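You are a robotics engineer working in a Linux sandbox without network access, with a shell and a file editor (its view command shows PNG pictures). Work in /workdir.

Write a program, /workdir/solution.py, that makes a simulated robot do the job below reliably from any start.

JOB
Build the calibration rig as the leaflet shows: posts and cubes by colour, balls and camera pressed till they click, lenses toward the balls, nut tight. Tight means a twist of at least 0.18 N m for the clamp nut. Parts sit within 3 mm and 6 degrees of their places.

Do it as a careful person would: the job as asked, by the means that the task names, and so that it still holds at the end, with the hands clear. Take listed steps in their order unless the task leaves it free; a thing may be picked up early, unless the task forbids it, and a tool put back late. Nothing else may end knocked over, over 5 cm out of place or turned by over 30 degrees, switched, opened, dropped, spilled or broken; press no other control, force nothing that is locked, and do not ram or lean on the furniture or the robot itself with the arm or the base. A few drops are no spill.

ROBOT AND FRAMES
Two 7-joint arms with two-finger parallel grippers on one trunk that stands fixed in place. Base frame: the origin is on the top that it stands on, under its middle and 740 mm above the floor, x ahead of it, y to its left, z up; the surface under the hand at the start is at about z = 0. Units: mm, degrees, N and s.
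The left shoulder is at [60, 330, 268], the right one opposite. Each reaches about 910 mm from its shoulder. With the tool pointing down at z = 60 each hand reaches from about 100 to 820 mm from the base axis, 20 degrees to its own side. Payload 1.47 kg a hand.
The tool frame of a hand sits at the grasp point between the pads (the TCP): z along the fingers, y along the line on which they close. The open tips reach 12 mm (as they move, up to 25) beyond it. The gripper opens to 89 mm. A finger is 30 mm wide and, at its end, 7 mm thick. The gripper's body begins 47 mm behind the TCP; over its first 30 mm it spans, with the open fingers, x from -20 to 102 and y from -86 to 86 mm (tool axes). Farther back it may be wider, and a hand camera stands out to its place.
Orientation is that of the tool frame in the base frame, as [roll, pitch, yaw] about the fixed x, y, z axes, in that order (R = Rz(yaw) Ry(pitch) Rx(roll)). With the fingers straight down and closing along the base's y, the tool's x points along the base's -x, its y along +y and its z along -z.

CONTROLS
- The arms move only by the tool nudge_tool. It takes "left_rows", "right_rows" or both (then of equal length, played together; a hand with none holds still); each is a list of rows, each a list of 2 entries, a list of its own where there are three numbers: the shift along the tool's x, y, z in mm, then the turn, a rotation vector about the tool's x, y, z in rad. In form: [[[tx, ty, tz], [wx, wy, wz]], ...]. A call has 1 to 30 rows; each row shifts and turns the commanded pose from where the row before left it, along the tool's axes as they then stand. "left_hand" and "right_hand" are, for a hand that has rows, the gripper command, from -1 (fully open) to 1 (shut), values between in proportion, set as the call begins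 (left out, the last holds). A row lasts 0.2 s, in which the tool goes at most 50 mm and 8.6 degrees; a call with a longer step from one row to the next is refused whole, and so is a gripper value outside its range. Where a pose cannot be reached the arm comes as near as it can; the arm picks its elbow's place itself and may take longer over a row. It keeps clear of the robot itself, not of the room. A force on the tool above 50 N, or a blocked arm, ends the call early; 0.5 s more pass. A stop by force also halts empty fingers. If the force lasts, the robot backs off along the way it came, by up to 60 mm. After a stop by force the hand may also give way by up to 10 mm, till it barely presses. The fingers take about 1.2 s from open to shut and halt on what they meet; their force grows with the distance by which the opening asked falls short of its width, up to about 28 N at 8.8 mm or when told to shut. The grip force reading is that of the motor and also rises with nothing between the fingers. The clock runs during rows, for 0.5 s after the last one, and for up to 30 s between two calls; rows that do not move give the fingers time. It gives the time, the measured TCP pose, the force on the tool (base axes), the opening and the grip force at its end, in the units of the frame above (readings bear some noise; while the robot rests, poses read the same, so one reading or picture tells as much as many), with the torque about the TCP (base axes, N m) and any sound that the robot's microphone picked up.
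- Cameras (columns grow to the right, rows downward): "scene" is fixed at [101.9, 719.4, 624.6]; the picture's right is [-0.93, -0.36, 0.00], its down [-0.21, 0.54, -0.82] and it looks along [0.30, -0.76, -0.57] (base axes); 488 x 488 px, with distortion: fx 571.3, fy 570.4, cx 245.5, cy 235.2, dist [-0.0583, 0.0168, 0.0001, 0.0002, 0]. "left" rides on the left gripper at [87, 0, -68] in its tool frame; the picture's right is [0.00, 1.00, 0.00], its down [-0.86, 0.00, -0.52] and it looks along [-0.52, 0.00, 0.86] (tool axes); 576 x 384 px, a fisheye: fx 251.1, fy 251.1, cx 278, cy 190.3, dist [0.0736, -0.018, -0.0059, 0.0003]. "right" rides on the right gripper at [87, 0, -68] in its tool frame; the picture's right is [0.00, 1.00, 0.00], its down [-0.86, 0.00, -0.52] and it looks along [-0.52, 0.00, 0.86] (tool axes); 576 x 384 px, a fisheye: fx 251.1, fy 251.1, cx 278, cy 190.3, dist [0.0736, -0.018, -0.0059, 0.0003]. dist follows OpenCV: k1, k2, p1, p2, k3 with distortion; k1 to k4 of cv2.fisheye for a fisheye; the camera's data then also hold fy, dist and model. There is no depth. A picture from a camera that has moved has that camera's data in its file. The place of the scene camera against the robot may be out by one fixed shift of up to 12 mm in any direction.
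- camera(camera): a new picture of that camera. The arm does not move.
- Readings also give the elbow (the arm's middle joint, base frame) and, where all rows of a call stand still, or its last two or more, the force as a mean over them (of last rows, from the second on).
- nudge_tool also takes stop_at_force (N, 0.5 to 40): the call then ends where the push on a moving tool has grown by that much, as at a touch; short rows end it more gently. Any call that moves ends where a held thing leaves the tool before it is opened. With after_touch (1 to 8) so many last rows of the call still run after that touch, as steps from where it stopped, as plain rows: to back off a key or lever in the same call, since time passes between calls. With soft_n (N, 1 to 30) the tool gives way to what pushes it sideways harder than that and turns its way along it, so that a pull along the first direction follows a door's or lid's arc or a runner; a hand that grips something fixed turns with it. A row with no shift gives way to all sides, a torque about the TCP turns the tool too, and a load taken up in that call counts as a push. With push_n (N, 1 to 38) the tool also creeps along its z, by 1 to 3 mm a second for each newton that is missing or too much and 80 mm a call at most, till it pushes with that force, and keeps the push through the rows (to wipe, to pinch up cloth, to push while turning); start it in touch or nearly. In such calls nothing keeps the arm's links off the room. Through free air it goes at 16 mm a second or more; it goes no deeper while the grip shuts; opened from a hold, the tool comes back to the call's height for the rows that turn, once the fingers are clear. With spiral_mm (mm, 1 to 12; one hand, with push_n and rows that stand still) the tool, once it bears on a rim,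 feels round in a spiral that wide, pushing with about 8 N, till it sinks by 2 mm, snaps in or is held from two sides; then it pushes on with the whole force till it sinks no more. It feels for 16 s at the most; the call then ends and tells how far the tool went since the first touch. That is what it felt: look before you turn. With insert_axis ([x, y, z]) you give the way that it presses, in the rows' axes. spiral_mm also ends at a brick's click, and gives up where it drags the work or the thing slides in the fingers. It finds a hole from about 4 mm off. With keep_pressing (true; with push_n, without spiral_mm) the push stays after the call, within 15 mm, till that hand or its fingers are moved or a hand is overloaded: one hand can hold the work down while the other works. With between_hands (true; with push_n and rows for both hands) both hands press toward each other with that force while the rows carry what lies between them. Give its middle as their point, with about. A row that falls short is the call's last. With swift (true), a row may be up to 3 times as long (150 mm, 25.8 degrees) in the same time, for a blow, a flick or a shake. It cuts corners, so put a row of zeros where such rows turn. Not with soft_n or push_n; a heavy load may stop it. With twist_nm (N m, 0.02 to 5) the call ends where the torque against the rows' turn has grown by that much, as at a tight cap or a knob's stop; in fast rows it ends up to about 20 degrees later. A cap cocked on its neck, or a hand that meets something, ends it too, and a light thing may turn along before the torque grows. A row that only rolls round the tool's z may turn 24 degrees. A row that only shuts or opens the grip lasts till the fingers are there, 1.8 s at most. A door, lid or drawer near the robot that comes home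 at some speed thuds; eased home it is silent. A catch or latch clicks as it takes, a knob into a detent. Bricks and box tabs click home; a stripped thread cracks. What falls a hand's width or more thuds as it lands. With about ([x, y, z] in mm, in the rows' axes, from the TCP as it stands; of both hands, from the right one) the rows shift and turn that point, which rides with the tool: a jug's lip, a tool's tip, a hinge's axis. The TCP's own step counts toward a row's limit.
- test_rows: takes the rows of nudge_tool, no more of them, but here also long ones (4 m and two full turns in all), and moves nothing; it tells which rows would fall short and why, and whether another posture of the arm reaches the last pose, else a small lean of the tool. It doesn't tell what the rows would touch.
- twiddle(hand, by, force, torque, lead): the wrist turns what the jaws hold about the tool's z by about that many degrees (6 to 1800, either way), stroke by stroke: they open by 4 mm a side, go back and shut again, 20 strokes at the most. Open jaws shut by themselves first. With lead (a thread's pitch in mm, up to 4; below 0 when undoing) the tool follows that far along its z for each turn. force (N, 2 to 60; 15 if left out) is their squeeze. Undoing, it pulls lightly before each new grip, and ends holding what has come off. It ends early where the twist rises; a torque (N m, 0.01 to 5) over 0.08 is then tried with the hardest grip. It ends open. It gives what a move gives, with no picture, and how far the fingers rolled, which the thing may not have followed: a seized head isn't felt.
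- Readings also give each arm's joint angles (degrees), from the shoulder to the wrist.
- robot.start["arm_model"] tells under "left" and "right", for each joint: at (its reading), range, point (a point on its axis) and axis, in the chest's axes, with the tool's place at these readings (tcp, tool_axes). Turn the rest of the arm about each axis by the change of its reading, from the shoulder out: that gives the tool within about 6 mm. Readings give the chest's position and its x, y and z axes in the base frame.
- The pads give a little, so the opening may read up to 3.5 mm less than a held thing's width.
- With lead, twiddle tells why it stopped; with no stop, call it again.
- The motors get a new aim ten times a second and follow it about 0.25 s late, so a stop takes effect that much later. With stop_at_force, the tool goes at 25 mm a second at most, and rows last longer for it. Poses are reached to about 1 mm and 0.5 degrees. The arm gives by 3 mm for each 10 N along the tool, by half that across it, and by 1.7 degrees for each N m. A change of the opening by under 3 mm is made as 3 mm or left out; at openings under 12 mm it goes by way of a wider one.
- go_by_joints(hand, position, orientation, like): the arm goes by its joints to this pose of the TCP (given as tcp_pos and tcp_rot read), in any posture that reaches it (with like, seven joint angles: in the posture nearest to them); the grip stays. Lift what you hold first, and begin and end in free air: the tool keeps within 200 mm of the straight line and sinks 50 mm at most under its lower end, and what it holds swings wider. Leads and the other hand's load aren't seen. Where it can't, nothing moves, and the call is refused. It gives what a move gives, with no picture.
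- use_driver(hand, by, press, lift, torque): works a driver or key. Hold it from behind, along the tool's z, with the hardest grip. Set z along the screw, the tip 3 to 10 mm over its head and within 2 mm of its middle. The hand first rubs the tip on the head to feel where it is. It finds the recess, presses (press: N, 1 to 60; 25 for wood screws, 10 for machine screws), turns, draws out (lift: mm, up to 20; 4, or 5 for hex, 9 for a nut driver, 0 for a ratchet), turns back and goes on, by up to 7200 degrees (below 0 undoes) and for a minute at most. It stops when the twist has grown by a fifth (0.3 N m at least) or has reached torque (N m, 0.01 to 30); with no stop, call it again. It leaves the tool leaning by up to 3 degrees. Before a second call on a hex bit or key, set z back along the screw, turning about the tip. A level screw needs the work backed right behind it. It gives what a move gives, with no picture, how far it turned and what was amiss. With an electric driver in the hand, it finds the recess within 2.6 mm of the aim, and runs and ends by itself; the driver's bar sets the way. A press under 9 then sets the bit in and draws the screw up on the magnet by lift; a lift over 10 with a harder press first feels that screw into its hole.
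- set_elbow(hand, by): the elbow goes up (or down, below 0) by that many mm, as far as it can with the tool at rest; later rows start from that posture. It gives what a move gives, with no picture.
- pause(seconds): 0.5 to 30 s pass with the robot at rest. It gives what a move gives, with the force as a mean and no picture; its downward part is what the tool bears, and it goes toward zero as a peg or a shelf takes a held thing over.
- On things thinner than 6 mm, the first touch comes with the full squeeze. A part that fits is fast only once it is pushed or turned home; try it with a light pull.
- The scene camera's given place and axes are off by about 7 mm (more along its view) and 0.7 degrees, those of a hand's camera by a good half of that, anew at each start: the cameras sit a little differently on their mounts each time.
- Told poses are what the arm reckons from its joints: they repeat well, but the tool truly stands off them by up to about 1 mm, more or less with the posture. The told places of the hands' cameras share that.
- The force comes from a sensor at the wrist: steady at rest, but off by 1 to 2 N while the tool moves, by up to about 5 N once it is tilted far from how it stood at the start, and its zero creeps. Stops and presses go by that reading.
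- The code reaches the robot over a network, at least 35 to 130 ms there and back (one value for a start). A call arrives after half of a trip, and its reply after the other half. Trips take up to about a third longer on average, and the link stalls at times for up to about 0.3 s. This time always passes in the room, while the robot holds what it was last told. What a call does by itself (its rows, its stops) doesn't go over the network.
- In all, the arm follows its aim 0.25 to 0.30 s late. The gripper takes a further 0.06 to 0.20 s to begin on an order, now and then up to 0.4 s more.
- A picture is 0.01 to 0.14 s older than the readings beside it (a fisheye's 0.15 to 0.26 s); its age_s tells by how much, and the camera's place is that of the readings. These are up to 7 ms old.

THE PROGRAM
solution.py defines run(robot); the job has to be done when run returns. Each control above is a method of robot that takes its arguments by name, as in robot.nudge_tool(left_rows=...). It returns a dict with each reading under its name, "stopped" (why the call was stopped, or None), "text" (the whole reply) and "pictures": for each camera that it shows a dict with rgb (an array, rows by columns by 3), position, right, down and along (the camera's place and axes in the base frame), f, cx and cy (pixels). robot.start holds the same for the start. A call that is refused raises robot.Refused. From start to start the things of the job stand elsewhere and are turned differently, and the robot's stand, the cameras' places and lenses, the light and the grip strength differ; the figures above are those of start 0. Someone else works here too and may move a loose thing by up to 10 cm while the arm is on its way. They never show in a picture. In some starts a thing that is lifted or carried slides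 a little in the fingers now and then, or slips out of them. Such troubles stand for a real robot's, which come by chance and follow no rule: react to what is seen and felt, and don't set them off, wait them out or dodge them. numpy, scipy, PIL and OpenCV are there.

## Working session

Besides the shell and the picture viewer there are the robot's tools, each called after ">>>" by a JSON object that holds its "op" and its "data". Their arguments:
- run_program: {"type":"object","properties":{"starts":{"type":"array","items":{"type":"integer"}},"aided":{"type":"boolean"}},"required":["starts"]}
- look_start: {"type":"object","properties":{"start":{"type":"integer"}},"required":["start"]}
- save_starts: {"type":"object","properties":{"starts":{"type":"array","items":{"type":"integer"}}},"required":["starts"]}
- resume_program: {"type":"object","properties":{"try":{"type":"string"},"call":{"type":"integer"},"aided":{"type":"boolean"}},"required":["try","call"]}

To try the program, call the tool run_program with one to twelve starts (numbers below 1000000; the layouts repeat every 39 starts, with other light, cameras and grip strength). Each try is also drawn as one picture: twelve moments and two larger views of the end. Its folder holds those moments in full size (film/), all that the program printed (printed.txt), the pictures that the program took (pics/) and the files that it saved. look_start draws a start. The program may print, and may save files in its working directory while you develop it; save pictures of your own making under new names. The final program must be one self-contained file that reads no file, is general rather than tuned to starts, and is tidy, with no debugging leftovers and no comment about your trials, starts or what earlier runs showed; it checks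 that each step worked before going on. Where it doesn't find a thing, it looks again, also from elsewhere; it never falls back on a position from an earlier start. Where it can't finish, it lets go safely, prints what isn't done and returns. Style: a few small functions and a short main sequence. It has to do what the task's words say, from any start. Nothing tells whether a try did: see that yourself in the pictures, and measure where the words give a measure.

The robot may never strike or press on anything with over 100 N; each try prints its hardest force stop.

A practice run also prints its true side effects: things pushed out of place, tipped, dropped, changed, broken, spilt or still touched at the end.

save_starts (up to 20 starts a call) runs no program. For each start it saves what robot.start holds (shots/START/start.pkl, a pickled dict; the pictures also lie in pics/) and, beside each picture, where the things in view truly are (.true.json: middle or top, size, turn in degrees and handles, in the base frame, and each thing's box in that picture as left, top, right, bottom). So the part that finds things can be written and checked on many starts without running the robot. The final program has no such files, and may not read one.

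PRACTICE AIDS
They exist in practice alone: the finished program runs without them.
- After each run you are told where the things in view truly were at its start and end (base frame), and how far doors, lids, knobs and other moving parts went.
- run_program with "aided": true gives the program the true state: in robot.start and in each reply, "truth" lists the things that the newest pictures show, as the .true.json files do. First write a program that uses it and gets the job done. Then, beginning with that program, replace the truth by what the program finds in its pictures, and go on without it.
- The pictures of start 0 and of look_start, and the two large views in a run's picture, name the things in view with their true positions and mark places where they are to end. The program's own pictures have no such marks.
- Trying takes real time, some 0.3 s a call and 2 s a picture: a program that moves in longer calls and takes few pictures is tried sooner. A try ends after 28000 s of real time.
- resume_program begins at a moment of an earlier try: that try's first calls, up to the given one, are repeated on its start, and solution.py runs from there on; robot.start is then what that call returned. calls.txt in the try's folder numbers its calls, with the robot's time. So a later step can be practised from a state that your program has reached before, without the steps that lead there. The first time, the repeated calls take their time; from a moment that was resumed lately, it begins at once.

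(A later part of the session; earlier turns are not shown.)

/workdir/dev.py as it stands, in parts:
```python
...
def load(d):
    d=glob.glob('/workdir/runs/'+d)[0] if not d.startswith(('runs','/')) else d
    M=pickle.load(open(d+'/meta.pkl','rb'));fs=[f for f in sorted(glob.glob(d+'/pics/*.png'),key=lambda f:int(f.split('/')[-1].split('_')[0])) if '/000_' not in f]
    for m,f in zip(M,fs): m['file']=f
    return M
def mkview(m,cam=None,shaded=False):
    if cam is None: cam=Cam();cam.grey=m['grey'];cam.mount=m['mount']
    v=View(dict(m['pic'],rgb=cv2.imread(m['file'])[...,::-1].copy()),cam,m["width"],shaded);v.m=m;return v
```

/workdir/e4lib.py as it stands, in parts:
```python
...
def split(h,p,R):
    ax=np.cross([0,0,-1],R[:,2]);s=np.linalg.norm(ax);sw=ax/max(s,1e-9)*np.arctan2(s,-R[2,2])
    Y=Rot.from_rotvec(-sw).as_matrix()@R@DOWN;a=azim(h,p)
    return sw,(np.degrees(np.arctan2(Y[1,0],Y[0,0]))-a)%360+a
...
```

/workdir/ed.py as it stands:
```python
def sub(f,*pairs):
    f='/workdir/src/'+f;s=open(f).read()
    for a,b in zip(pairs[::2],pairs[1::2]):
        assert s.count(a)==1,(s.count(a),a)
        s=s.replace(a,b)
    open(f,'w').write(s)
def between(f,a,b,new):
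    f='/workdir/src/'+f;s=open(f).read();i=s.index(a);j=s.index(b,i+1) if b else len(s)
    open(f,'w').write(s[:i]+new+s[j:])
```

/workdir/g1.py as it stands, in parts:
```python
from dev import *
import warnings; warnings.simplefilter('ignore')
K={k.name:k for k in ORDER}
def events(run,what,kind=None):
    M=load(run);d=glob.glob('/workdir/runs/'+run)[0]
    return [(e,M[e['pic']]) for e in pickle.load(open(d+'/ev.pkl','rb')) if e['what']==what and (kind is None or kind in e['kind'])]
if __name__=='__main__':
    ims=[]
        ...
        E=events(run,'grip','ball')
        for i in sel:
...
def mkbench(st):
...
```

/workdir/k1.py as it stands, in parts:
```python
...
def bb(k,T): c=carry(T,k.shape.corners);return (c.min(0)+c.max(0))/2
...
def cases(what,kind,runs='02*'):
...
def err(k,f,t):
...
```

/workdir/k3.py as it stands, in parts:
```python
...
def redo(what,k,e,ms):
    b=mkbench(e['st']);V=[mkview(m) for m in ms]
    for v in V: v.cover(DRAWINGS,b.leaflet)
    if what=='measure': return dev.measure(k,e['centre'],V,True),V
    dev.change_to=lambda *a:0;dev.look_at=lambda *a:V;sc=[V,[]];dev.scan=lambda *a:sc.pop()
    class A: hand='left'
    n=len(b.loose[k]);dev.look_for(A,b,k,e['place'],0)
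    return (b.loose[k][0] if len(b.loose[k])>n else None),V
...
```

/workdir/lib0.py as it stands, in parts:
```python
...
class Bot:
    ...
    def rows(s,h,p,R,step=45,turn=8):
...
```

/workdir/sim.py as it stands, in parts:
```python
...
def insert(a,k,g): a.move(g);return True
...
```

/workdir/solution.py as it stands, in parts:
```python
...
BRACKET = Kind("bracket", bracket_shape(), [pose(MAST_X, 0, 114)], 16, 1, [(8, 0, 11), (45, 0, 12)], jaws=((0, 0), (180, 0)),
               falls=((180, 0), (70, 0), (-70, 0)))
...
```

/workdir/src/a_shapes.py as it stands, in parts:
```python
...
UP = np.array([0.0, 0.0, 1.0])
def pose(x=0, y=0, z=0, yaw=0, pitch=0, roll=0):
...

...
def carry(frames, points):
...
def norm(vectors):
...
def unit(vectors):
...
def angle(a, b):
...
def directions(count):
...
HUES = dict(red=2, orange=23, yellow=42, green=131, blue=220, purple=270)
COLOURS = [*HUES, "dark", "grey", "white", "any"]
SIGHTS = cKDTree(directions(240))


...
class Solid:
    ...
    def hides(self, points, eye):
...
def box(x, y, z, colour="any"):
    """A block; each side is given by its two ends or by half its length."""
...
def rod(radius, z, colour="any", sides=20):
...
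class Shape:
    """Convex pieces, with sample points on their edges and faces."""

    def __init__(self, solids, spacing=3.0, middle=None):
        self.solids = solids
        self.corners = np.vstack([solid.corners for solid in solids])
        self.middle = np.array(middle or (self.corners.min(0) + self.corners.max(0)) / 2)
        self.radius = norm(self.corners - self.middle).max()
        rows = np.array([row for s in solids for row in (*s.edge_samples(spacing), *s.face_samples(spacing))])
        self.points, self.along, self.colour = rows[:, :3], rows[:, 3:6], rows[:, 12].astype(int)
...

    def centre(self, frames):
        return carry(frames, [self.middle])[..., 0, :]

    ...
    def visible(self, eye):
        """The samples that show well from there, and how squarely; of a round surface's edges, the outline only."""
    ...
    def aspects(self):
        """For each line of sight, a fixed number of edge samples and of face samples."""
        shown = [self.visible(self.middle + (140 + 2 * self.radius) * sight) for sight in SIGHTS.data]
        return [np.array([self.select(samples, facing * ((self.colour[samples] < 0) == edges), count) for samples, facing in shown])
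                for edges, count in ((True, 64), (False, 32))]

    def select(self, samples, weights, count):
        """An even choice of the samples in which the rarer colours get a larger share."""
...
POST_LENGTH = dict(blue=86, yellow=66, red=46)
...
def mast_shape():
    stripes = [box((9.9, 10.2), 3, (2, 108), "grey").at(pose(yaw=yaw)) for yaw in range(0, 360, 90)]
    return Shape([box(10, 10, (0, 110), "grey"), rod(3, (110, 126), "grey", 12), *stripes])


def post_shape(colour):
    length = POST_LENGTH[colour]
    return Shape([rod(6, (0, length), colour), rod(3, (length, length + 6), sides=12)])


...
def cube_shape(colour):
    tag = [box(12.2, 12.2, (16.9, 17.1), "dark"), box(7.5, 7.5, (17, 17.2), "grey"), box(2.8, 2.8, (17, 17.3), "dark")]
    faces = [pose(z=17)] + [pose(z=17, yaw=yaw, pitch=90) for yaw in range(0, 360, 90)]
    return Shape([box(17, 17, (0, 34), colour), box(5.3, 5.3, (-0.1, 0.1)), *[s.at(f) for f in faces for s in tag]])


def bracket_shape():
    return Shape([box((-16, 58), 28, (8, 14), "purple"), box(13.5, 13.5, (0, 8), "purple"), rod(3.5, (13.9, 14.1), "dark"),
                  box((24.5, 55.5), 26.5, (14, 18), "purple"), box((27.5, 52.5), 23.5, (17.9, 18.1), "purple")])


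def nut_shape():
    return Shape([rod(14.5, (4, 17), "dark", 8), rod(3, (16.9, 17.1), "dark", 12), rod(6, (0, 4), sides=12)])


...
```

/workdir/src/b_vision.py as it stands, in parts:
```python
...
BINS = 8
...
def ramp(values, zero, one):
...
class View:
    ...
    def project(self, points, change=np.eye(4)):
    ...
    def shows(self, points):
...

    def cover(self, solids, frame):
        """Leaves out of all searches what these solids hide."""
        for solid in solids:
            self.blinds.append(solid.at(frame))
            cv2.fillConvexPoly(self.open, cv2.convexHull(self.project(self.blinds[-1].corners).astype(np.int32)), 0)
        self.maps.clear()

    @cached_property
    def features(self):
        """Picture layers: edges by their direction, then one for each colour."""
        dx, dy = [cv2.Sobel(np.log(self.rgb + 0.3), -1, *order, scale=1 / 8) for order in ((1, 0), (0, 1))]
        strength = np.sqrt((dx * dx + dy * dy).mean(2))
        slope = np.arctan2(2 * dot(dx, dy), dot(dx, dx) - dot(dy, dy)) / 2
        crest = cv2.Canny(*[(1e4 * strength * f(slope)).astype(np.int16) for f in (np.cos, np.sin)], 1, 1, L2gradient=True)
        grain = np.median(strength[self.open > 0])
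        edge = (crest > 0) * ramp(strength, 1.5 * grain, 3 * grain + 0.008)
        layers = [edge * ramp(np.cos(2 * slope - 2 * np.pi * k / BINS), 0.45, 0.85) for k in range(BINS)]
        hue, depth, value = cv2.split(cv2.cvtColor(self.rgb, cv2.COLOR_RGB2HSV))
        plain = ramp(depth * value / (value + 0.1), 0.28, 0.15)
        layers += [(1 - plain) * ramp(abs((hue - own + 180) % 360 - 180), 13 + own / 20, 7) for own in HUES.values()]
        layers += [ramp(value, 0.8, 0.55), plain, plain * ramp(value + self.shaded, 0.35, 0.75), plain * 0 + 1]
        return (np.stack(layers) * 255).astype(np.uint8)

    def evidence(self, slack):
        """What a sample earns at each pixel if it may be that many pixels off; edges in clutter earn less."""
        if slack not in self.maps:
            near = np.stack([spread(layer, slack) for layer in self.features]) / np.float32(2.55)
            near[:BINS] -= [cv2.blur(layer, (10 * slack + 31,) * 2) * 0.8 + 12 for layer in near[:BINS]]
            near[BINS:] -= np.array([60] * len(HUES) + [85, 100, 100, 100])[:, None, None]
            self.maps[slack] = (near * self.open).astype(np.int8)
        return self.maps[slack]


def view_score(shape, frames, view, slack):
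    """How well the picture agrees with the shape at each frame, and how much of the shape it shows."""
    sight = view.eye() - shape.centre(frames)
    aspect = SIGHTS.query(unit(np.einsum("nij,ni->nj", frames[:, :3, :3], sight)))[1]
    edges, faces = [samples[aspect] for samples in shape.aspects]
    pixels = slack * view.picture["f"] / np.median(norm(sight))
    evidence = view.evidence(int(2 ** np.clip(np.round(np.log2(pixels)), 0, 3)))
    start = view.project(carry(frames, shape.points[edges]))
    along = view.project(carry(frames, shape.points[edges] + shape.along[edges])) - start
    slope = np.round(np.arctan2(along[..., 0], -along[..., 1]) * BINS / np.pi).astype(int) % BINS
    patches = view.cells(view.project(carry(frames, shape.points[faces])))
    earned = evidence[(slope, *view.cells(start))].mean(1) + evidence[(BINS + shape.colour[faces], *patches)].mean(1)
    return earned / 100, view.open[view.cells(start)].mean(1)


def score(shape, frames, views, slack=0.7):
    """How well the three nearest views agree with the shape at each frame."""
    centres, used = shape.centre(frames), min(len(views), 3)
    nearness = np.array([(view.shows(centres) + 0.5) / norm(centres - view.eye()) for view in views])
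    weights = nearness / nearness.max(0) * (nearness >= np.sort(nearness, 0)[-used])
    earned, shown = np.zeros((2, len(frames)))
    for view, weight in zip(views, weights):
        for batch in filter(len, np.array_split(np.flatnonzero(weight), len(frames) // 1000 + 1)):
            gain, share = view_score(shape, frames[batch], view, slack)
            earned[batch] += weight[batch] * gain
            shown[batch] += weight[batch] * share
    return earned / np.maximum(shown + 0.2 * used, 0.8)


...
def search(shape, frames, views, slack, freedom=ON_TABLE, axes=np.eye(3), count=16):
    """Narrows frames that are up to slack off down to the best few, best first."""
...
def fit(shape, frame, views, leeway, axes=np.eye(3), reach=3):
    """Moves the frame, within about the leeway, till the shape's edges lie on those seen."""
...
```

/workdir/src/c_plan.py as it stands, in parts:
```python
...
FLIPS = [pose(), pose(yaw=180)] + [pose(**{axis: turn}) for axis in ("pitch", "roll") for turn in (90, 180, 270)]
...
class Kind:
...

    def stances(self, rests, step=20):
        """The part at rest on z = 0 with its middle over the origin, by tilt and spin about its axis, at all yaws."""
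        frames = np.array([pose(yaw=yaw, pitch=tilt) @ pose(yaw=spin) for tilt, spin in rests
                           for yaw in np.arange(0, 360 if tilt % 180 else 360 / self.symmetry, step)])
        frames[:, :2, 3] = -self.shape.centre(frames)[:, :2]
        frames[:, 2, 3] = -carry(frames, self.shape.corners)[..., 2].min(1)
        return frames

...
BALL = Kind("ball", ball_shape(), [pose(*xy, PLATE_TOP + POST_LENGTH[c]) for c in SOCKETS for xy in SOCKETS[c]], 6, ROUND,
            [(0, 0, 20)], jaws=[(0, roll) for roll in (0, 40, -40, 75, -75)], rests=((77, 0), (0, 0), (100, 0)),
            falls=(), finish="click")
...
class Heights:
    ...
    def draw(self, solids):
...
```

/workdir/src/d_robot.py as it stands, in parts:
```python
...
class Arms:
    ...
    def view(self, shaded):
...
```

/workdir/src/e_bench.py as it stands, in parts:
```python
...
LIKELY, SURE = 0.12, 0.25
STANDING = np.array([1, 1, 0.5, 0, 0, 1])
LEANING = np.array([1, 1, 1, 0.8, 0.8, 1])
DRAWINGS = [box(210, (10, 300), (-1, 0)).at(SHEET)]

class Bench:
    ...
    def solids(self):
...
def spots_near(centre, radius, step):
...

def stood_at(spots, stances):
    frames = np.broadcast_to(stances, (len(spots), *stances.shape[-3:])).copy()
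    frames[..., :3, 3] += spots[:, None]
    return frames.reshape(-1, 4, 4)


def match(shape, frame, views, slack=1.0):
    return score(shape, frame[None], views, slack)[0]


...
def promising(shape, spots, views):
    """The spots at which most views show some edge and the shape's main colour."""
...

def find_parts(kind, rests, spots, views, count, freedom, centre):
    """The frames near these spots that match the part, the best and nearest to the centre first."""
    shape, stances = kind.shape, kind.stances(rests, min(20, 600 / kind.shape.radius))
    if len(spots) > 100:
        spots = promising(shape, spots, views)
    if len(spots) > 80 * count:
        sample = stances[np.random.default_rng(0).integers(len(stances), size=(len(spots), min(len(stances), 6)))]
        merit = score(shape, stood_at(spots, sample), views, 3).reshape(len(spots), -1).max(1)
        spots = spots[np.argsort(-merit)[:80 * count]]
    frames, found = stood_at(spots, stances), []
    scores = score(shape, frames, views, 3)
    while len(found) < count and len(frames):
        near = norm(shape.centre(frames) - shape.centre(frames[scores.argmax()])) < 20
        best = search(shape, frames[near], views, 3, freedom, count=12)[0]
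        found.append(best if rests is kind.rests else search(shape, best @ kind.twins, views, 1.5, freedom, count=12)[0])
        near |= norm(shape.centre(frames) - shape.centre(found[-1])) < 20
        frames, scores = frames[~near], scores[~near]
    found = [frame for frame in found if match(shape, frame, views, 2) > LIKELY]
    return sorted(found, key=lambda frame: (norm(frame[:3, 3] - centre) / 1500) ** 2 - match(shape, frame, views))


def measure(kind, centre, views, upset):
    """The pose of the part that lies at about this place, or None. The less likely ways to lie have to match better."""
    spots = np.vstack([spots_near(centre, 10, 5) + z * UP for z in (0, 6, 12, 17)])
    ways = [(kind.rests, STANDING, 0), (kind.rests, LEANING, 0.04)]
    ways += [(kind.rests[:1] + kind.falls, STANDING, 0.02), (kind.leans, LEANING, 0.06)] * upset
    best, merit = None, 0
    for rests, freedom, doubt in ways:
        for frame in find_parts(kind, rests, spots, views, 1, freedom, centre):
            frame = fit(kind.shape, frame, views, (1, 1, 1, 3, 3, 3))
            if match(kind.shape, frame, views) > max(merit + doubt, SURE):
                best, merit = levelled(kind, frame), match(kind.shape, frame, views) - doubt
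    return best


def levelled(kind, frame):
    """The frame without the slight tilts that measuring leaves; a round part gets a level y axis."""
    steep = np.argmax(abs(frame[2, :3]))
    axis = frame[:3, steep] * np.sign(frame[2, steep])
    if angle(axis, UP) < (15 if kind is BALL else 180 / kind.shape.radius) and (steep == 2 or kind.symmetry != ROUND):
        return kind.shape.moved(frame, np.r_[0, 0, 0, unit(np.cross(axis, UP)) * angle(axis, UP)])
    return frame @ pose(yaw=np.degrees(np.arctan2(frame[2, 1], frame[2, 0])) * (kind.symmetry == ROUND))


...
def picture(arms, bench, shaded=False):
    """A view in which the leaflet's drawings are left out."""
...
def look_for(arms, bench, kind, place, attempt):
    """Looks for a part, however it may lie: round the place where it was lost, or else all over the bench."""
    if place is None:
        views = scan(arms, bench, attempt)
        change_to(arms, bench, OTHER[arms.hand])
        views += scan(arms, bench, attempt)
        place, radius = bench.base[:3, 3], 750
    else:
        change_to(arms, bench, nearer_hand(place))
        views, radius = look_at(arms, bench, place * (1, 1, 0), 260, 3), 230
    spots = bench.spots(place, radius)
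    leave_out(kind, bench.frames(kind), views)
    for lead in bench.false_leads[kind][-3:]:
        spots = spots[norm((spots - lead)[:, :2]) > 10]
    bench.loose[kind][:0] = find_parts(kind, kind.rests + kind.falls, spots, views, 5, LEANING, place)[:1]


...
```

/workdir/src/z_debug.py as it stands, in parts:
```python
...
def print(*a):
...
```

View /workdir/tmp/a.png

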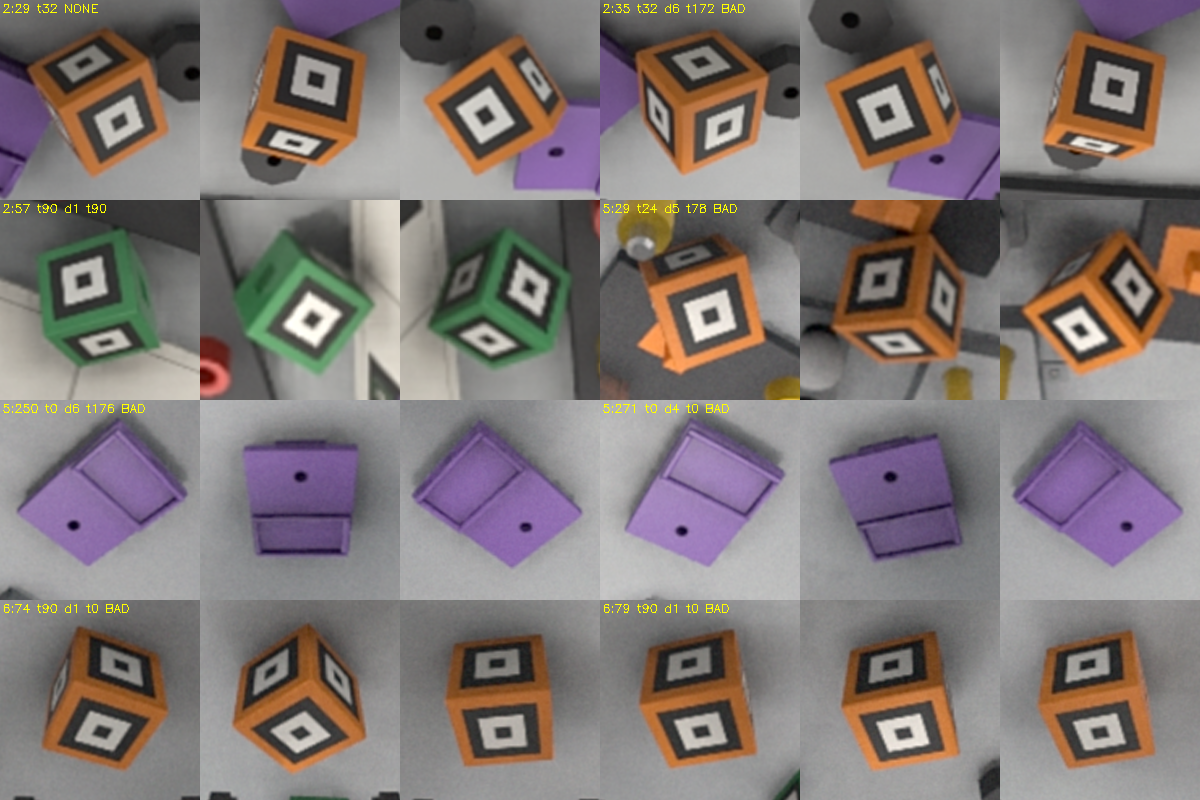

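```bash
cd /workdir && export OMP_NUM_THREADS=1; cat > /tmp/e.py <<'E'
import sys;sys.path.insert(0,'/workdir')
from ed import *
between('b_vision.py','def view_score(','def score(','''def earnings(shape, samples, frames, view, slack):
    """What each of these samples earns in the picture, and whether the picture covers it."""
    start, end = [view.project(carry(frames, shape.points[samples] + k * shape.along[samples])) for k in (0, 1)]
    slope = np.round(np.arctan2((end - start)[..., 0], (start - end)[..., 1]) * BINS / np.pi).astype(int) % BINS
    layers, cells = np.where(shape.colour[samples] < 0, slope, BINS + shape.colour[samples]), view.cells(start)
    return view.evidence(slack)[(layers, *cells)] / 100, view.open[cells]


def view_score(shape, frames, view, slack):
    """How well the picture agrees with the shape at each frame, and how much of the shape it shows."""
    sight = view.eye() - shape.centre(frames)
    aspect = SIGHTS.query(unit(np.einsum("nij,ni->nj", frames[:, :3, :3], sight)))[1]
    pixels = 2 ** np.clip(np.round(np.log2(slack * view.picture["f"] / np.median(norm(sight)))), 0, 3)
    earned, shown = earnings(shape, shape.aspects[aspect], frames, view, int(pixels))
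    return earned[:, :EDGES].mean(1) + earned[:, EDGES:].mean(1), shown.mean(1)


def mark_score(shape, frame, view):
    """What the picture says for or against the shape's mark being there; nothing if the mark is hidden."""
    eye = carry(np.linalg.inv(frame), [view.eye()])[0]
    shown, facing = shape.mark.visible(eye)
    facing[shape.solids[0].hides(shape.mark.points[shown], eye)] = 0
    return facing @ earnings(shape.mark, shown, frame, view, 1)[0]


''')
sub('a_shapes.py','''        return [np.array([self.select(samples, facing * ((self.colour[samples] < 0) == edges), count) for samples, facing in shown])
                for edges, count in ((True, 64), (False, 32))]
''','''        return np.block([[self.select(samples, facing * (self.colour[samples] < 0), EDGES),
                          self.select(samples, facing * (self.colour[samples] >= 0), FACES)] for samples, facing in shown])
''','SIGHTS = cKDTree(directions(240))','SIGHTS = cKDTree(directions(240))\nEDGES, FACES = 64, 32',
'"""Convex pieces, with sample points on their edges and faces."""','"""Convex pieces, the main body first, with sample points on their edges and faces."""',
'''    def centre(self, frames):''','''    @cached_property
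    def mark(self):
        """The second piece, which tells the body's ends apart."""
        return Shape(self.solids[1:2], 1.0)

    def centre(self, frames):''','box(5.3, 5.3, (-0.1, 0.1))','box(5.3, 5.3, (-0.1, 0.1), colour)',
'rod(3, (16.9, 17.1), "dark", 12), rod(6, (0, 4), sides=12)','rod(6, (0, 4), sides=12), rod(3, (-0.1, 17.1), "dark", 12)')
between('c_plan.py','    @cached_property\n    def twins','    def stances','''    @cached_property
    def flips(self):
        """The turns that leave the part's main body where it is."""
        body = self.shape.solids[0].corners
        flips = pose(*body.mean(0)) @ FLIPS @ pose(*-body.mean(0))
        return flips[norm(np.ptp(carry(flips, body), axis=1) - np.ptp(body, axis=0)) < 1]

''')
between('e_bench.py','def find_parts(','def levelled','''def find_parts(kind, rests, spots, views, count, freedom, centre):
    """The frames near these spots that match the part, the best and nearest to the centre first."""
    shape, stances = kind.shape, kind.stances(rests, min(20, 600 / kind.shape.radius))
    if len(spots) > 400:
        spots = promising(shape, spots, views)
    frames, found = stood_at(spots, stances, 30000 + 5000 * count), []
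    scores = score(shape, frames, views, 3)
    while len(found) < count and len(frames):
        near = norm(shape.centre(frames) - shape.centre(frames[scores.argmax()])) < 20
        best = search(shape, frames[near], views, 3, freedom, count=12)[0]
        if rests is not kind.rests:
            slid = [best @ pose(z=slide * shape.radius) @ kind.flips for slide in np.linspace(-0.3, 0.3, 13)]
            best = search(shape, np.concatenate(slid), views, 2, freedom, count=8)[0]
        found.append(best)
        near |= norm(shape.centre(frames) - shape.centre(best)) < 20
        frames, scores = frames[~near], scores[~near]
    found = [frame for frame in found if match(shape, frame, views, 2) > LIKELY]
    return sorted(found, key=lambda frame: (norm(frame[:3, 3] - centre) / 1500) ** 2 - match(shape, frame, views))


def measure(kind, centre, views, upset):
    """The pose of the part that lies at about this place, or None. The less likely ways to lie have to match better."""
    spots = np.vstack([spots_near(centre, 25 if upset else 10, 5) + z * UP for z in (0, 6, 12, 17)])
    ways = [(kind.rests, STANDING, 0), (kind.rests, LEANING, 0.04)]
    ways += [(kind.rests[:1] + kind.falls, STANDING, 0.02), (kind.leans, LEANING, 0.06)] * upset
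    best, merit = None, 0
    for rests, freedom, doubt in ways:
        for frame in find_parts(kind, rests, spots, views, 1, freedom, centre):
            frame = fit(kind.shape, frame, views, FINE)
            if match(kind.shape, frame, views) > max(merit + doubt, SURE):
                best, merit = frame, match(kind.shape, frame, views) - doubt
    if best is not None:
        return levelled(kind, right_way_round(kind, best, views) if upset and kind is not BALL else best)


def right_way_round(kind, frame, views):
    """Of the flips that look alike, the one whose mark shows best; in doubt the most upright."""
    flips = frame @ kind.flips
    alike = flips[score(kind.shape, flips, views, 1) > 0.65 * match(kind.shape, frame, views)]
    frame = max(alike, key=lambda flip: sum(mark_score(kind.shape, flip, view) for view in views) + 5 * flip[2, 2])
    return fit(kind.shape, frame, views, FINE)


''')
between('e_bench.py','def stood_at(','def match(','''def stood_at(spots, stances, most=np.inf):
    """Each stance at each spot, or a random choice of so many."""
    count = len(spots) * len(stances)
    spot, stance = np.divmod(np.random.default_rng(0).choice(count, min(count, most), replace=False), len(stances))
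    frames = stances[stance]
    frames[:, :3, 3] += spots[spot]
    return frames


''')
sub('e_bench.py','DRAWINGS =','FINE = (1, 1, 1, 3, 3, 3)\nDRAWINGS =')
E
python /tmp/e.py; time python k3.py measure mast,post,cube,bracket
```

```text
mast measure 4/29 bad, 3s each; good scores [0.28 0.36 0.39 0.42] 
   1:24 t103 NONE -1.00; 1:32 t90 d4 t90 0.39; 35:59 GHOST 0.31; 6:40 GHOST 0.25
post measure 13/85 bad, 2s each; good scores [0.44 0.54 0.61 0.69] 
   1:114 t0 d2 t180 0.66; 1:120 GHOST 0.34; 1:135 GHOST 0.11; 22:46 t0 d9 t0 0.43; 22:52 t0 d4 t180 0.64; 35:122 GHOST 0.03; 35:155 t90 d7 t90 0.55; 35:163 t90 d5 t90 0.42; 35:171 t90 d7 t92 0.55; 35:209 t90 d6 t90 0.56; 5:81 GHOST 0.65; 5:134 t0 d4 t180 0.59; 5:163 t90 d4 t91 0.62
cube measure 3/22 bad, 3s each; good scores [0.51 0.58 0.6  0.69] 
   2:35 t32 d1 t57 0.60; 5:45 t0 d1 t90 0.56; 6:74 t90 d1 t0 0.60
bracket measure 3/6 bad, 4s each; good scores [0.72 0.73 0.75 0.76] 
   5:250 t0 d4 t180 0.63; 5:254 GHOST 0.27; 5:271 t0 d4 t180 0.61
real	2m59.154s
user	5m48.536s
sys	0m1.925s
```

```bash
cd /workdir && export OMP_NUM_THREADS=1; cat > k6.py <<'E'
# k6.py measure|look cases : crops with the re-run's overlay in the second row
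from k3 import *
what={'look':'look_for'}.get(sys.argv[1],sys.argv[1]);want=sys.argv[2].split(',');rows=[];S=int(os.environ.get('S',200))
for n,k,e,ms,t in cases(what,'',os.environ.get('R','02*')):
    if n[4:] in want:
        f,V=redo(what,k,e,ms);c=t['centre'] if t else e['centre'] if f is None else k.shape.centre(f);r=[]
        for over in (0,1):
            cc=k.shape.centre(f) if over and f is not None else c
            for v in (sorted(V,key=lambda v:norm(v.eye()-cc))*2)[:3]:
                R=(k.shape.radius+8)*251/norm(v.eye()-cc);r.append(cv2.resize(draw(v,[(k.shape,f)]*(over and f is not None),S/2/R,(cc,R)),(S,S)))
        cv2.putText(r[0],n[4:]+' '+err(k,f,t).split('] ')[-1],(2,12),0,.4,(0,255,255));rows.append(np.hstack(r))
        if f is not None: print(n[4:],[(int(angle(x[:3,2],UP)),round(float(match(k.shape,x,V)),2),int(sum(mark_score(k.shape,x,v) for v in V))) for x in f@k.flips])
cv2.imwrite('tmp/a.png',np.vstack(rows))
E
python k6.py measure 5:242,5:250,1:114,5:134,5:45,5:81
```

```text
1:114 [(179, 0.66, 5), (179, 0.64, 5), (0, 0.58, -8), (0, 0.56, -8)]
5:45 [(89, 0.56, 9), (89, 0.57, 10), (89, 0.53, -30), (90, 0.52, -17), (90, 0.56, -20), (0, 0.61, 0), (90, 0.58, -17), (179, 0.41, -77)]
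5:81 [(87, 0.65, 9), (87, 0.59, 9), (92, 0.59, -7), (92, 0.59, -7)]
5:134 [(179, 0.59, -1), (179, 0.56, -1), (0, 0.43, -11), (0, 0.44, -11)]
5:242 [(174, 0.75, 212), (174, 0.6, 34), (5, 0.32, 0), (5, 0.46, 0)]
5:250 [(179, 0.63, 119), (179, 0.54, 17), (0, 0.67, 10), (0, 0.21, 0)]
```

View /workdir/tmp/a.png

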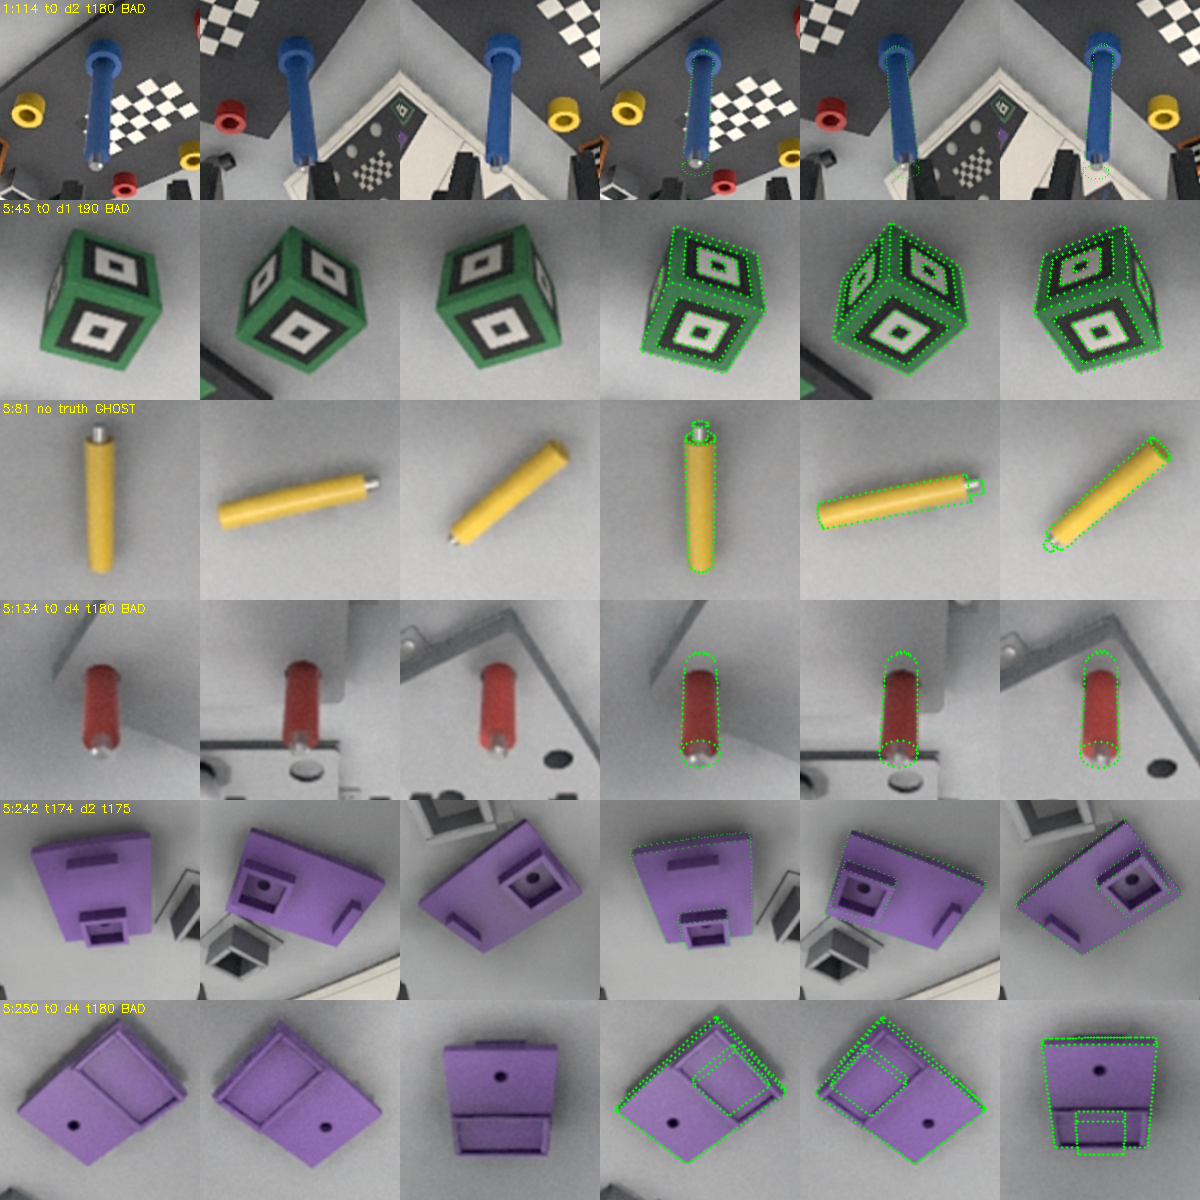

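```bash
cd /workdir && export OMP_NUM_THREADS=1; cat > /tmp/t.py <<'E'
import sys;sys.path.insert(0,'/workdir')
from k1 import *
D=[d for d in pickle.load(open('tmp/fl.pkl','rb')) if 'post' in d[1] and d[3]['tilt']==90 and norm(bb(K[d[1]],d[4])-d[3]['centre'])<3][:14]
V=[[mkview(m) for m in d[2]] for d in D]
for L in (5,6,7):
  print(L,[ (r,int(np.mean([sum(mark_score(sh,d[4],v) for v in vs) for d,vs in zip(D,V) for l in [POST_LENGTH[d[1].split()[0]]] for sh in [Shape([rod(6,(0,l)),rod(r,(l,l+L),sides=12)])]]))) for r in (1.75,2,2.25,2.5,3)])
E
python /tmp/t.py
```

```text
5 [(1.75, 8), (2, 9), (2.25, 9), (2.5, 9), (3, 6)]
6 [(1.75, 10), (2, 12), (2.25, 11), (2.5, 10), (3, 7)]
7 [(1.75, 8), (2, 10), (2.25, 9), (2.5, 8), (3, 4)]
```

```bash
cd /workdir && export OMP_NUM_THREADS=1; cat > /tmp/e.py <<'E'
import sys;sys.path.insert(0,'/workdir')
from ed import *
sub('a_shapes.py','rod(3, (length, length + 6), sides=12)','rod(2.2, (length, length + 6), sides=12)')
between('a_shapes.py','def bracket_shape','def nut_shape','''def bracket_shape():
    below = [box((44, 48), 12, (0, 8)), box(13.5, 13.5, (0, 8), "purple"), box(10.5, 10.5, (-0.1, 0.1), "purple")]
    above = [box((24.5, 55.5), 26.5, (14, 18), "purple"), box((27.5, 52.5), 23.5, (17.9, 18.1), "purple")]
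    return Shape([box((-16, 58), 28, (8, 14), "purple"), *below, *above, rod(3.5, (13.9, 14.1), "dark")])


''')
between('e_bench.py','    best, merit = None, 0','def levelled','''    best, merit = None, 0
    for rests, freedom, doubt in ways:
        for frame in find_parts(kind, rests, spots, views, 1, freedom, centre):
            frame = fit(kind.shape, frame, views, FINE)
            frame = frame if rests is kind.rests or kind is BALL else right_way_round(kind, frame, views)
            if match(kind.shape, frame, views) > max(merit + doubt, SURE):
                best, merit = levelled(kind, frame), match(kind.shape, frame, views) - doubt
    return best


def right_way_round(kind, frame, views):
    """Of the flips that look alike, the one whose mark shows best; in doubt the most upright."""
    flips = frame @ kind.flips
    marks = [sum(mark_score(kind.shape, flip, view) for view in views) for flip in flips]
    merit = marks + 100 * score(kind.shape, flips, views, 1) + 15 * flips[:, 2, 2] ** 3
    return fit(kind.shape, flips[merit.argmax()], views, FINE)


''')
sub('e_bench.py','''find_parts(kind, kind.rests + kind.falls, spots, views, 5, LEANING, place)[:1]''','''find_parts(kind, (kind.rests + kind.falls) * 5 + kind.leans, spots, views, 16, LEANING, place)[:1]''')
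E
python /tmp/e.py; time python k3.py measure post,cube,bracket; time python k3.py look mast,post,cube,bracket
```

```text
post measure 7/85 bad, 2s each; good scores [0.41 0.55 0.62 0.71] 
   1:120 GHOST 0.28; 1:135 GHOST 0.27; 35:103 t0 d3 t180 0.57; 35:202 t0 d2 t180 0.59; 5:81 GHOST 0.63; 5:93 t90 d4 t90 0.69; 5:163 t90 d4 t91 0.69
cube measure 3/22 bad, 3s each; good scores [0.53 0.59 0.61 0.69] 
   2:35 t32 d1 t57 0.61; 6:74 t90 d1 t0 0.60; 6:79 t90 d1 t0 0.61
bracket measure 3/6 bad, 4s each; good scores [0.67 0.67 0.67 0.68] 
   5:242 t174 d6 t6 0.46; 5:246 t174 d5 t5 0.49; 5:267 t174 d5 t6 0.49
mast look_for 9/19 bad, 6s each; good scores [0.27 0.34 0.39 0.41] 
   29:32 t90 d15 t90 0.37; 29:48* t90 d306 t120 0.39; 35:27 t90 d14 t89 0.36; 35:37 t90 d16 t90 0.38; 35:50* t90 d426 t134 0.41; 35:56 t90 d178 t136 0.24; 35:62 t90 d142 t105 0.27; 6:37 t90 d15 t89 0.37; 6:56 t90 d45 t102 0.22
post look_for 2/38 bad, 6s each; good scores [0.5  0.64 0.67 0.82] 
   35:88 t0 d200 t120 0.63; 35:119 t0 d138 t136 0.37
cube look_for 0/13 bad, 7s each; good scores [0.36 0.48 0.53 0.64] 
   
bracket look_for 0/2 bad, 8s each; good scores [0.55 0.56 0.59 0.64] 
   
real	2m20.946s
user	4m35.602s
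sys	0m1.224s

real	3m56.058s
user	7m31.277s
sys	0m2.754s
```

```bash
cd /workdir && export OMP_NUM_THREADS=1; cat > /tmp/t.py <<'E'
import sys;sys.path.insert(0,'/workdir')
from k1 import *
D=[d for d in pickle.load(open('tmp/fl.pkl','rb')) if 'bracket' in d[1] and d[3]['tilt']>90]
V=[[mkview(m) for m in d[2]] for d in D];R=[]
for x,w,y in product(range(44,56),(3,4,5,6),(11,12,13,14,15)):
    sh=Shape([BRACKET.shape.solids[0],box((x,x+w),y,(0,8))],30);R.append((int(np.mean([sum(mark_score(sh,d[4],v) for v in vs) for d,vs in zip(D,V)])),x,w,y))
print(sorted(R)[::-1][:8])
E
python /tmp/t.py; S=160 python k6.py look 29:48,35:50,35:56,6:56,35:88,35:119 >/dev/null; cp tmp/a.png tmp/b.png; python k6.py measure 35:103,35:202,2:35
```

```text
[(104, 46, 6, 12), (91, 46, 6, 11), (90, 47, 5, 12), (82, 46, 6, 13), (73, 47, 5, 13), (73, 47, 5, 11), (73, 46, 5, 12), (68, 47, 6, 12)]
2:35 [(57, 0.61, 9), (57, 0.6, 9), (147, 0.51, -53), (122, 0.48, -43), (32, 0.57, 0), (89, 0.63, 4), (122, 0.5, -42), (90, 0.57, -21)]
35:103 [(179, 0.57, 0), (179, 0.53, 0), (0, 0.38, -1), (0, 0.39, -1)]
35:202 [(179, 0.59, 5), (179, 0.59, 5), (0, 0.38, -8), (0, 0.44, -8)]
```

View /workdir/tmp/b.png

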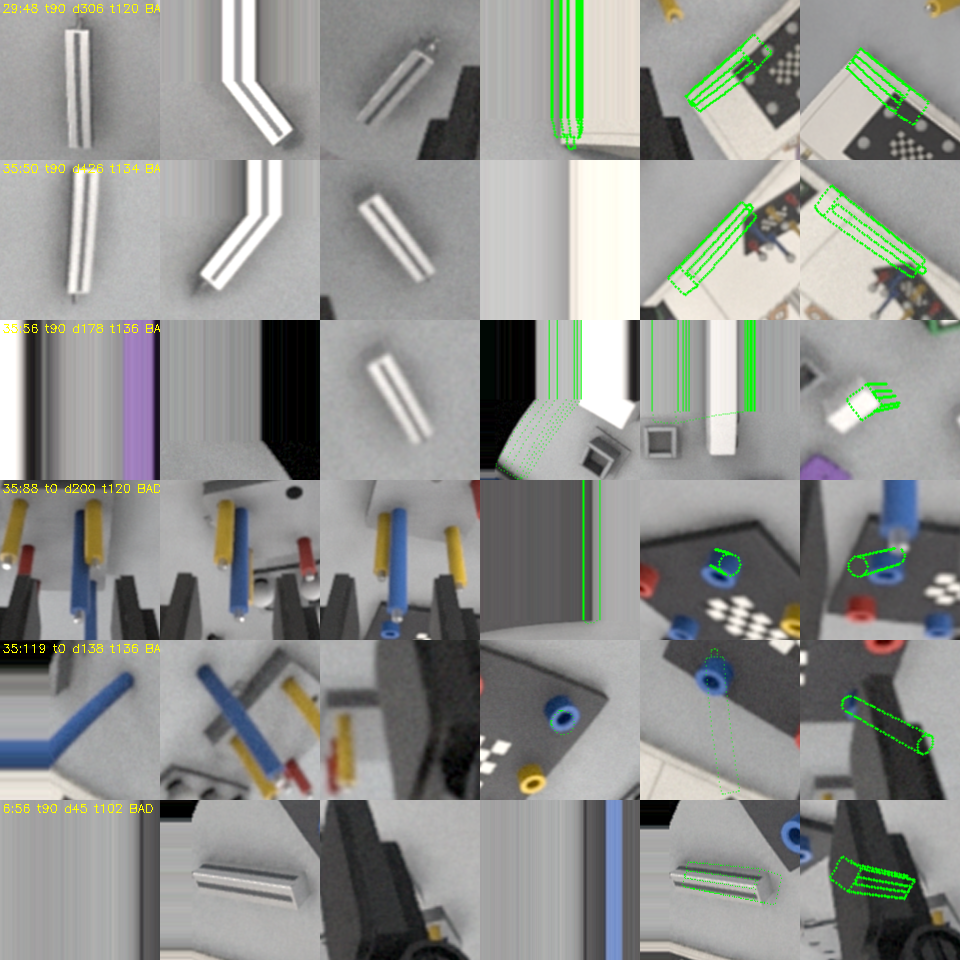

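```bash
cd /workdir && export OMP_NUM_THREADS=1; cat > /tmp/e.py <<'E'
import sys;sys.path.insert(0,'/workdir')
from ed import *
sub('a_shapes.py','box((44, 48), 12, (0, 8))','box((46, 52), 12, (0, 8))','[*HUES, "dark",','[*HUES, "groove", "dark",','3, (2, 108), "grey")','3, (2, 108), "groove")')
sub('b_vision.py','''        layers += [ramp(value, 0.8, 0.55), plain,''','''        layers += [ramp(value / cv2.blur(value + 0.01, (17, 17)), 0.95, 0.85)]
        layers += [ramp(value, 0.8, 0.55), plain,''','[85, 100, 100, 100]','[45, 85, 100, 100, 100]')
sub('e_bench.py','15 * flips[:, 2, 2] ** 3','20 * flips[:, 2, 2] ** 3')
E
python /tmp/e.py; cat > k7.py <<'E'
# all measure cases, with their own upset flag
from k3 import *
import multiprocessing as mp
def get(a):
    n,k,e,ms,t=C[a];V=[mkview(m) for m in ms]
    for v in V: v.cover(DRAWINGS,e['st']['leaflet'])
    f=measure(k,e['centre'],V,e['upset']);return n[4:],err(k,f,t).split('] ')[-1],-1 if f is None else match(k.shape,f,V),np.nan if f is None or t is None else norm(bb(k,f)-t['centre']),np.nan if e['frame'] is None or t is None else norm(bb(k,e['frame'])-t['centre'])
for kind in sys.argv[1].split(','):
    C=[c for c in cases('measure',kind,os.environ.get('R','02*')) if not c[2]['upset']]
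    with mp.Pool(2) as p: R=p.map(get,range(len(C)),1)
    if R: print(kind,len(R),np.percentile([r[2] for r in R],[0,20,50,100]),'err new/old',np.nanmean([r[3:] for r in R],0),[r[:2] for r in R if 'BAD' in r[1] or 'NONE' in r[1]])
E
python k7.py mast,cube,post,ball,bracket,nut,camera;  python k3.py measure mast,bracket,nut,ball; python k3.py look mast,ball,nut
```

```text
mast 7 [0.55 0.56 0.58 0.61] err new/old [0.93 1.37] []
cube 15 [0.41 0.56 0.6  0.63] err new/old [0.81 0.82] []
post 19 [0.38 0.47 0.55 0.64] err new/old [2.21 2.12] [('29:139', 't0 d7 t0 BAD'), ('35:179', 't0 d9 t0 BAD')]
ball 7 [0.29 0.42 0.47 0.51] err new/old [3.14 3.09] [('29:173', 't98 d7 t0 BAD')]
bracket 1 [0.71 0.71 0.71 0.71] err new/old [1.61 2.85] []
nut 1 [0.68 0.68 0.68 0.68] err new/old [nan nan] []
mast measure 3/29 bad, 3s each; good scores [0.45 0.59 0.62 0.65] 
   1:24 t103 d5 t103 0.64; 1:32 t90 d4 t90 0.62; 35:59 GHOST 0.29
bracket measure 0/6 bad, 4s each; good scores [0.64 0.64 0.66 0.68] 
   
nut measure 0/7 bad, 2s each; good scores [0. 0. 0. 0.] 
   
ball measure 4/32 bad, 4s each; good scores [0.37 0.4  0.49 0.54] 
   29:192 GHOST 0.49; 5:173 t0 d41 t76 0.43; 5:177 GHOST 0.55; 5:184 t77 d29 t75 0.40
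mast look_for 7/19 bad, 6s each; good scores [0.44 0.59 0.61 0.63] 
   29:48* t90 d17 t91 0.62; 29:60 t90 d19 t90 0.52; 35:56 t90 d292 t168 0.27; 35:62 t90 d355 t73 0.29; 6:31 t90 d16 t89 0.63; 6:37 t90 d17 t90 0.60; 6:56 t90 d40 t79 0.38
ball look_for 1/14 bad, 6s each; good scores [0.32 0.38 0.41 0.5 ] 
   5:170 GHOST 0.44
nut look_for 5/5 bad, 6s each; good scores [0. 0. 0. 0.] 
   5:280 GHOST 0.19; 5:286 GHOST 0.21; 5:292 GHOST 0.23; 5:298 GHOST 0.28; 5:311* GHOST 0.33
```

```bash
cd /workdir && export OMP_NUM_THREADS=1; cat > /tmp/t.py <<'E'
import sys;sys.path.insert(0,'/workdir')
from k3 import *
for n,k,e,ms,t in cases('measure','post'):
  if n[4:] in ('29:139','35:179','35:103','35:202','22:46','5:134'):
    V=[mkview(m) for m in ms]
    for v in V: v.cover(DRAWINGS,e['st']['leaflet'])
    f=measure(k,e['centre'],V,False);z=t['centre'][2]-k.shape.middle[2];g=pose(f[0,3],f[1,3],z)
    print(n[4:],'z',z,'est %.0f'%f[2,3],np.int_(100*score(k.shape,np.array([pose(z=d)@g for d in range(-4,14,1)]),V,1)).tolist(),[int(sum(mark_score(k.shape,pose(z=d)@g,v) for v in V)) for d in range(-4,14,2)])
E
python /tmp/t.py; python - <<'E'
from k3 import *
r=[]
for n,k,e,ms,t in cases('measure','post'):
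  if n[4:] in ('29:139','35:179','35:103'):
    for m in ms[:2]:
        v=mkview(m);c=np.array(t['centre'])+UP*(k.shape.middle[2]-8);R=22*251/norm(v.eye()-c)
        a=cv2.resize(draw(v,[],100/R,(c,R),mask=True),(200,200));u=v.project(c);b=cv2.resize(cv2.getRectSubPix(v.features[:BINS].max(0),(int(2*R),)*2,(float(round(u[0])),float(round(u[1])))),(200,200),interpolation=0);r.append(np.vstack([a,cv2.cvtColor(b,8)]))
cv2.imwrite('tmp/a.png',np.hstack(r))
E
```

```text
Traceback (most recent call last):
  File "/tmp/t.py", line 7, in <module>
    f=measure(k,e['centre'],V,False);z=t['centre'][2]-k.shape.middle[2];g=pose(f[0,3],f[1,3],z)
                                                                               ~^^^^^
TypeError: 'NoneType' object is not subscriptable
```

View /workdir/tmp/a.png

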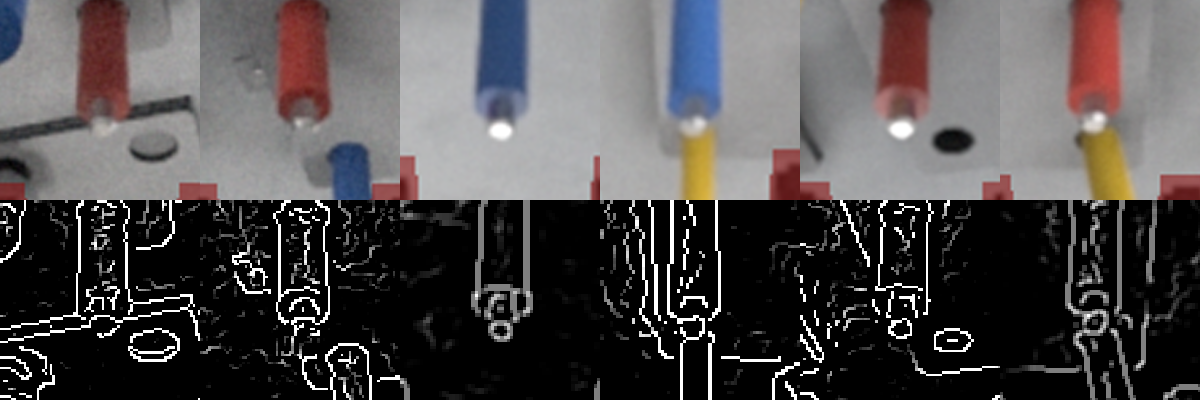

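```bash
cd /workdir && export OMP_NUM_THREADS=1; sed -i "s/V,False);z/V,e['upset']);z/" /tmp/t.py; python /tmp/t.py | sed 's/, / /g'
```

```text
22:46 z 3.0 est 2 [44 47 50 48 48 48 43 46 42 38 37 41 44 46 44 43 43 43] [8 16 15 -11 2 -7 -12 -2 -6]
29:139 z 3.0 est 7 [26 23 24 28 26 29 29 34 38 38 33 32 31 28 27 24 22 21] [2 -5 1 -8 0 -7 -9 -4 -6]
35:103 z 3.0 est 2 [40 40 47 49 47 45 41 38 39 41 39 39 38 39 40 39 40 40] [7 16 14 -5 4 -1 -3 7 0]
35:179 z 3.0 est 12 [35 37 35 37 41 45 46 43 36 30 38 37 35 38 34 34 30 26] [21 20 1 19 -4 -5 2 -3 -1]
35:202 z 12.0 est 11 [39 38 49 50 48 43 40 39 43 40 35 37 35 32 35 35 35 38] [3 9 18 -2 7 0 -11 -3 -6]
5:134 z 3.0 est 1 [36 42 46 48 50 47 46 44 40 38 38 38 36 34 37 33 35 33] [1 27 7 -6 5 -3 -7 -3 -8]
```

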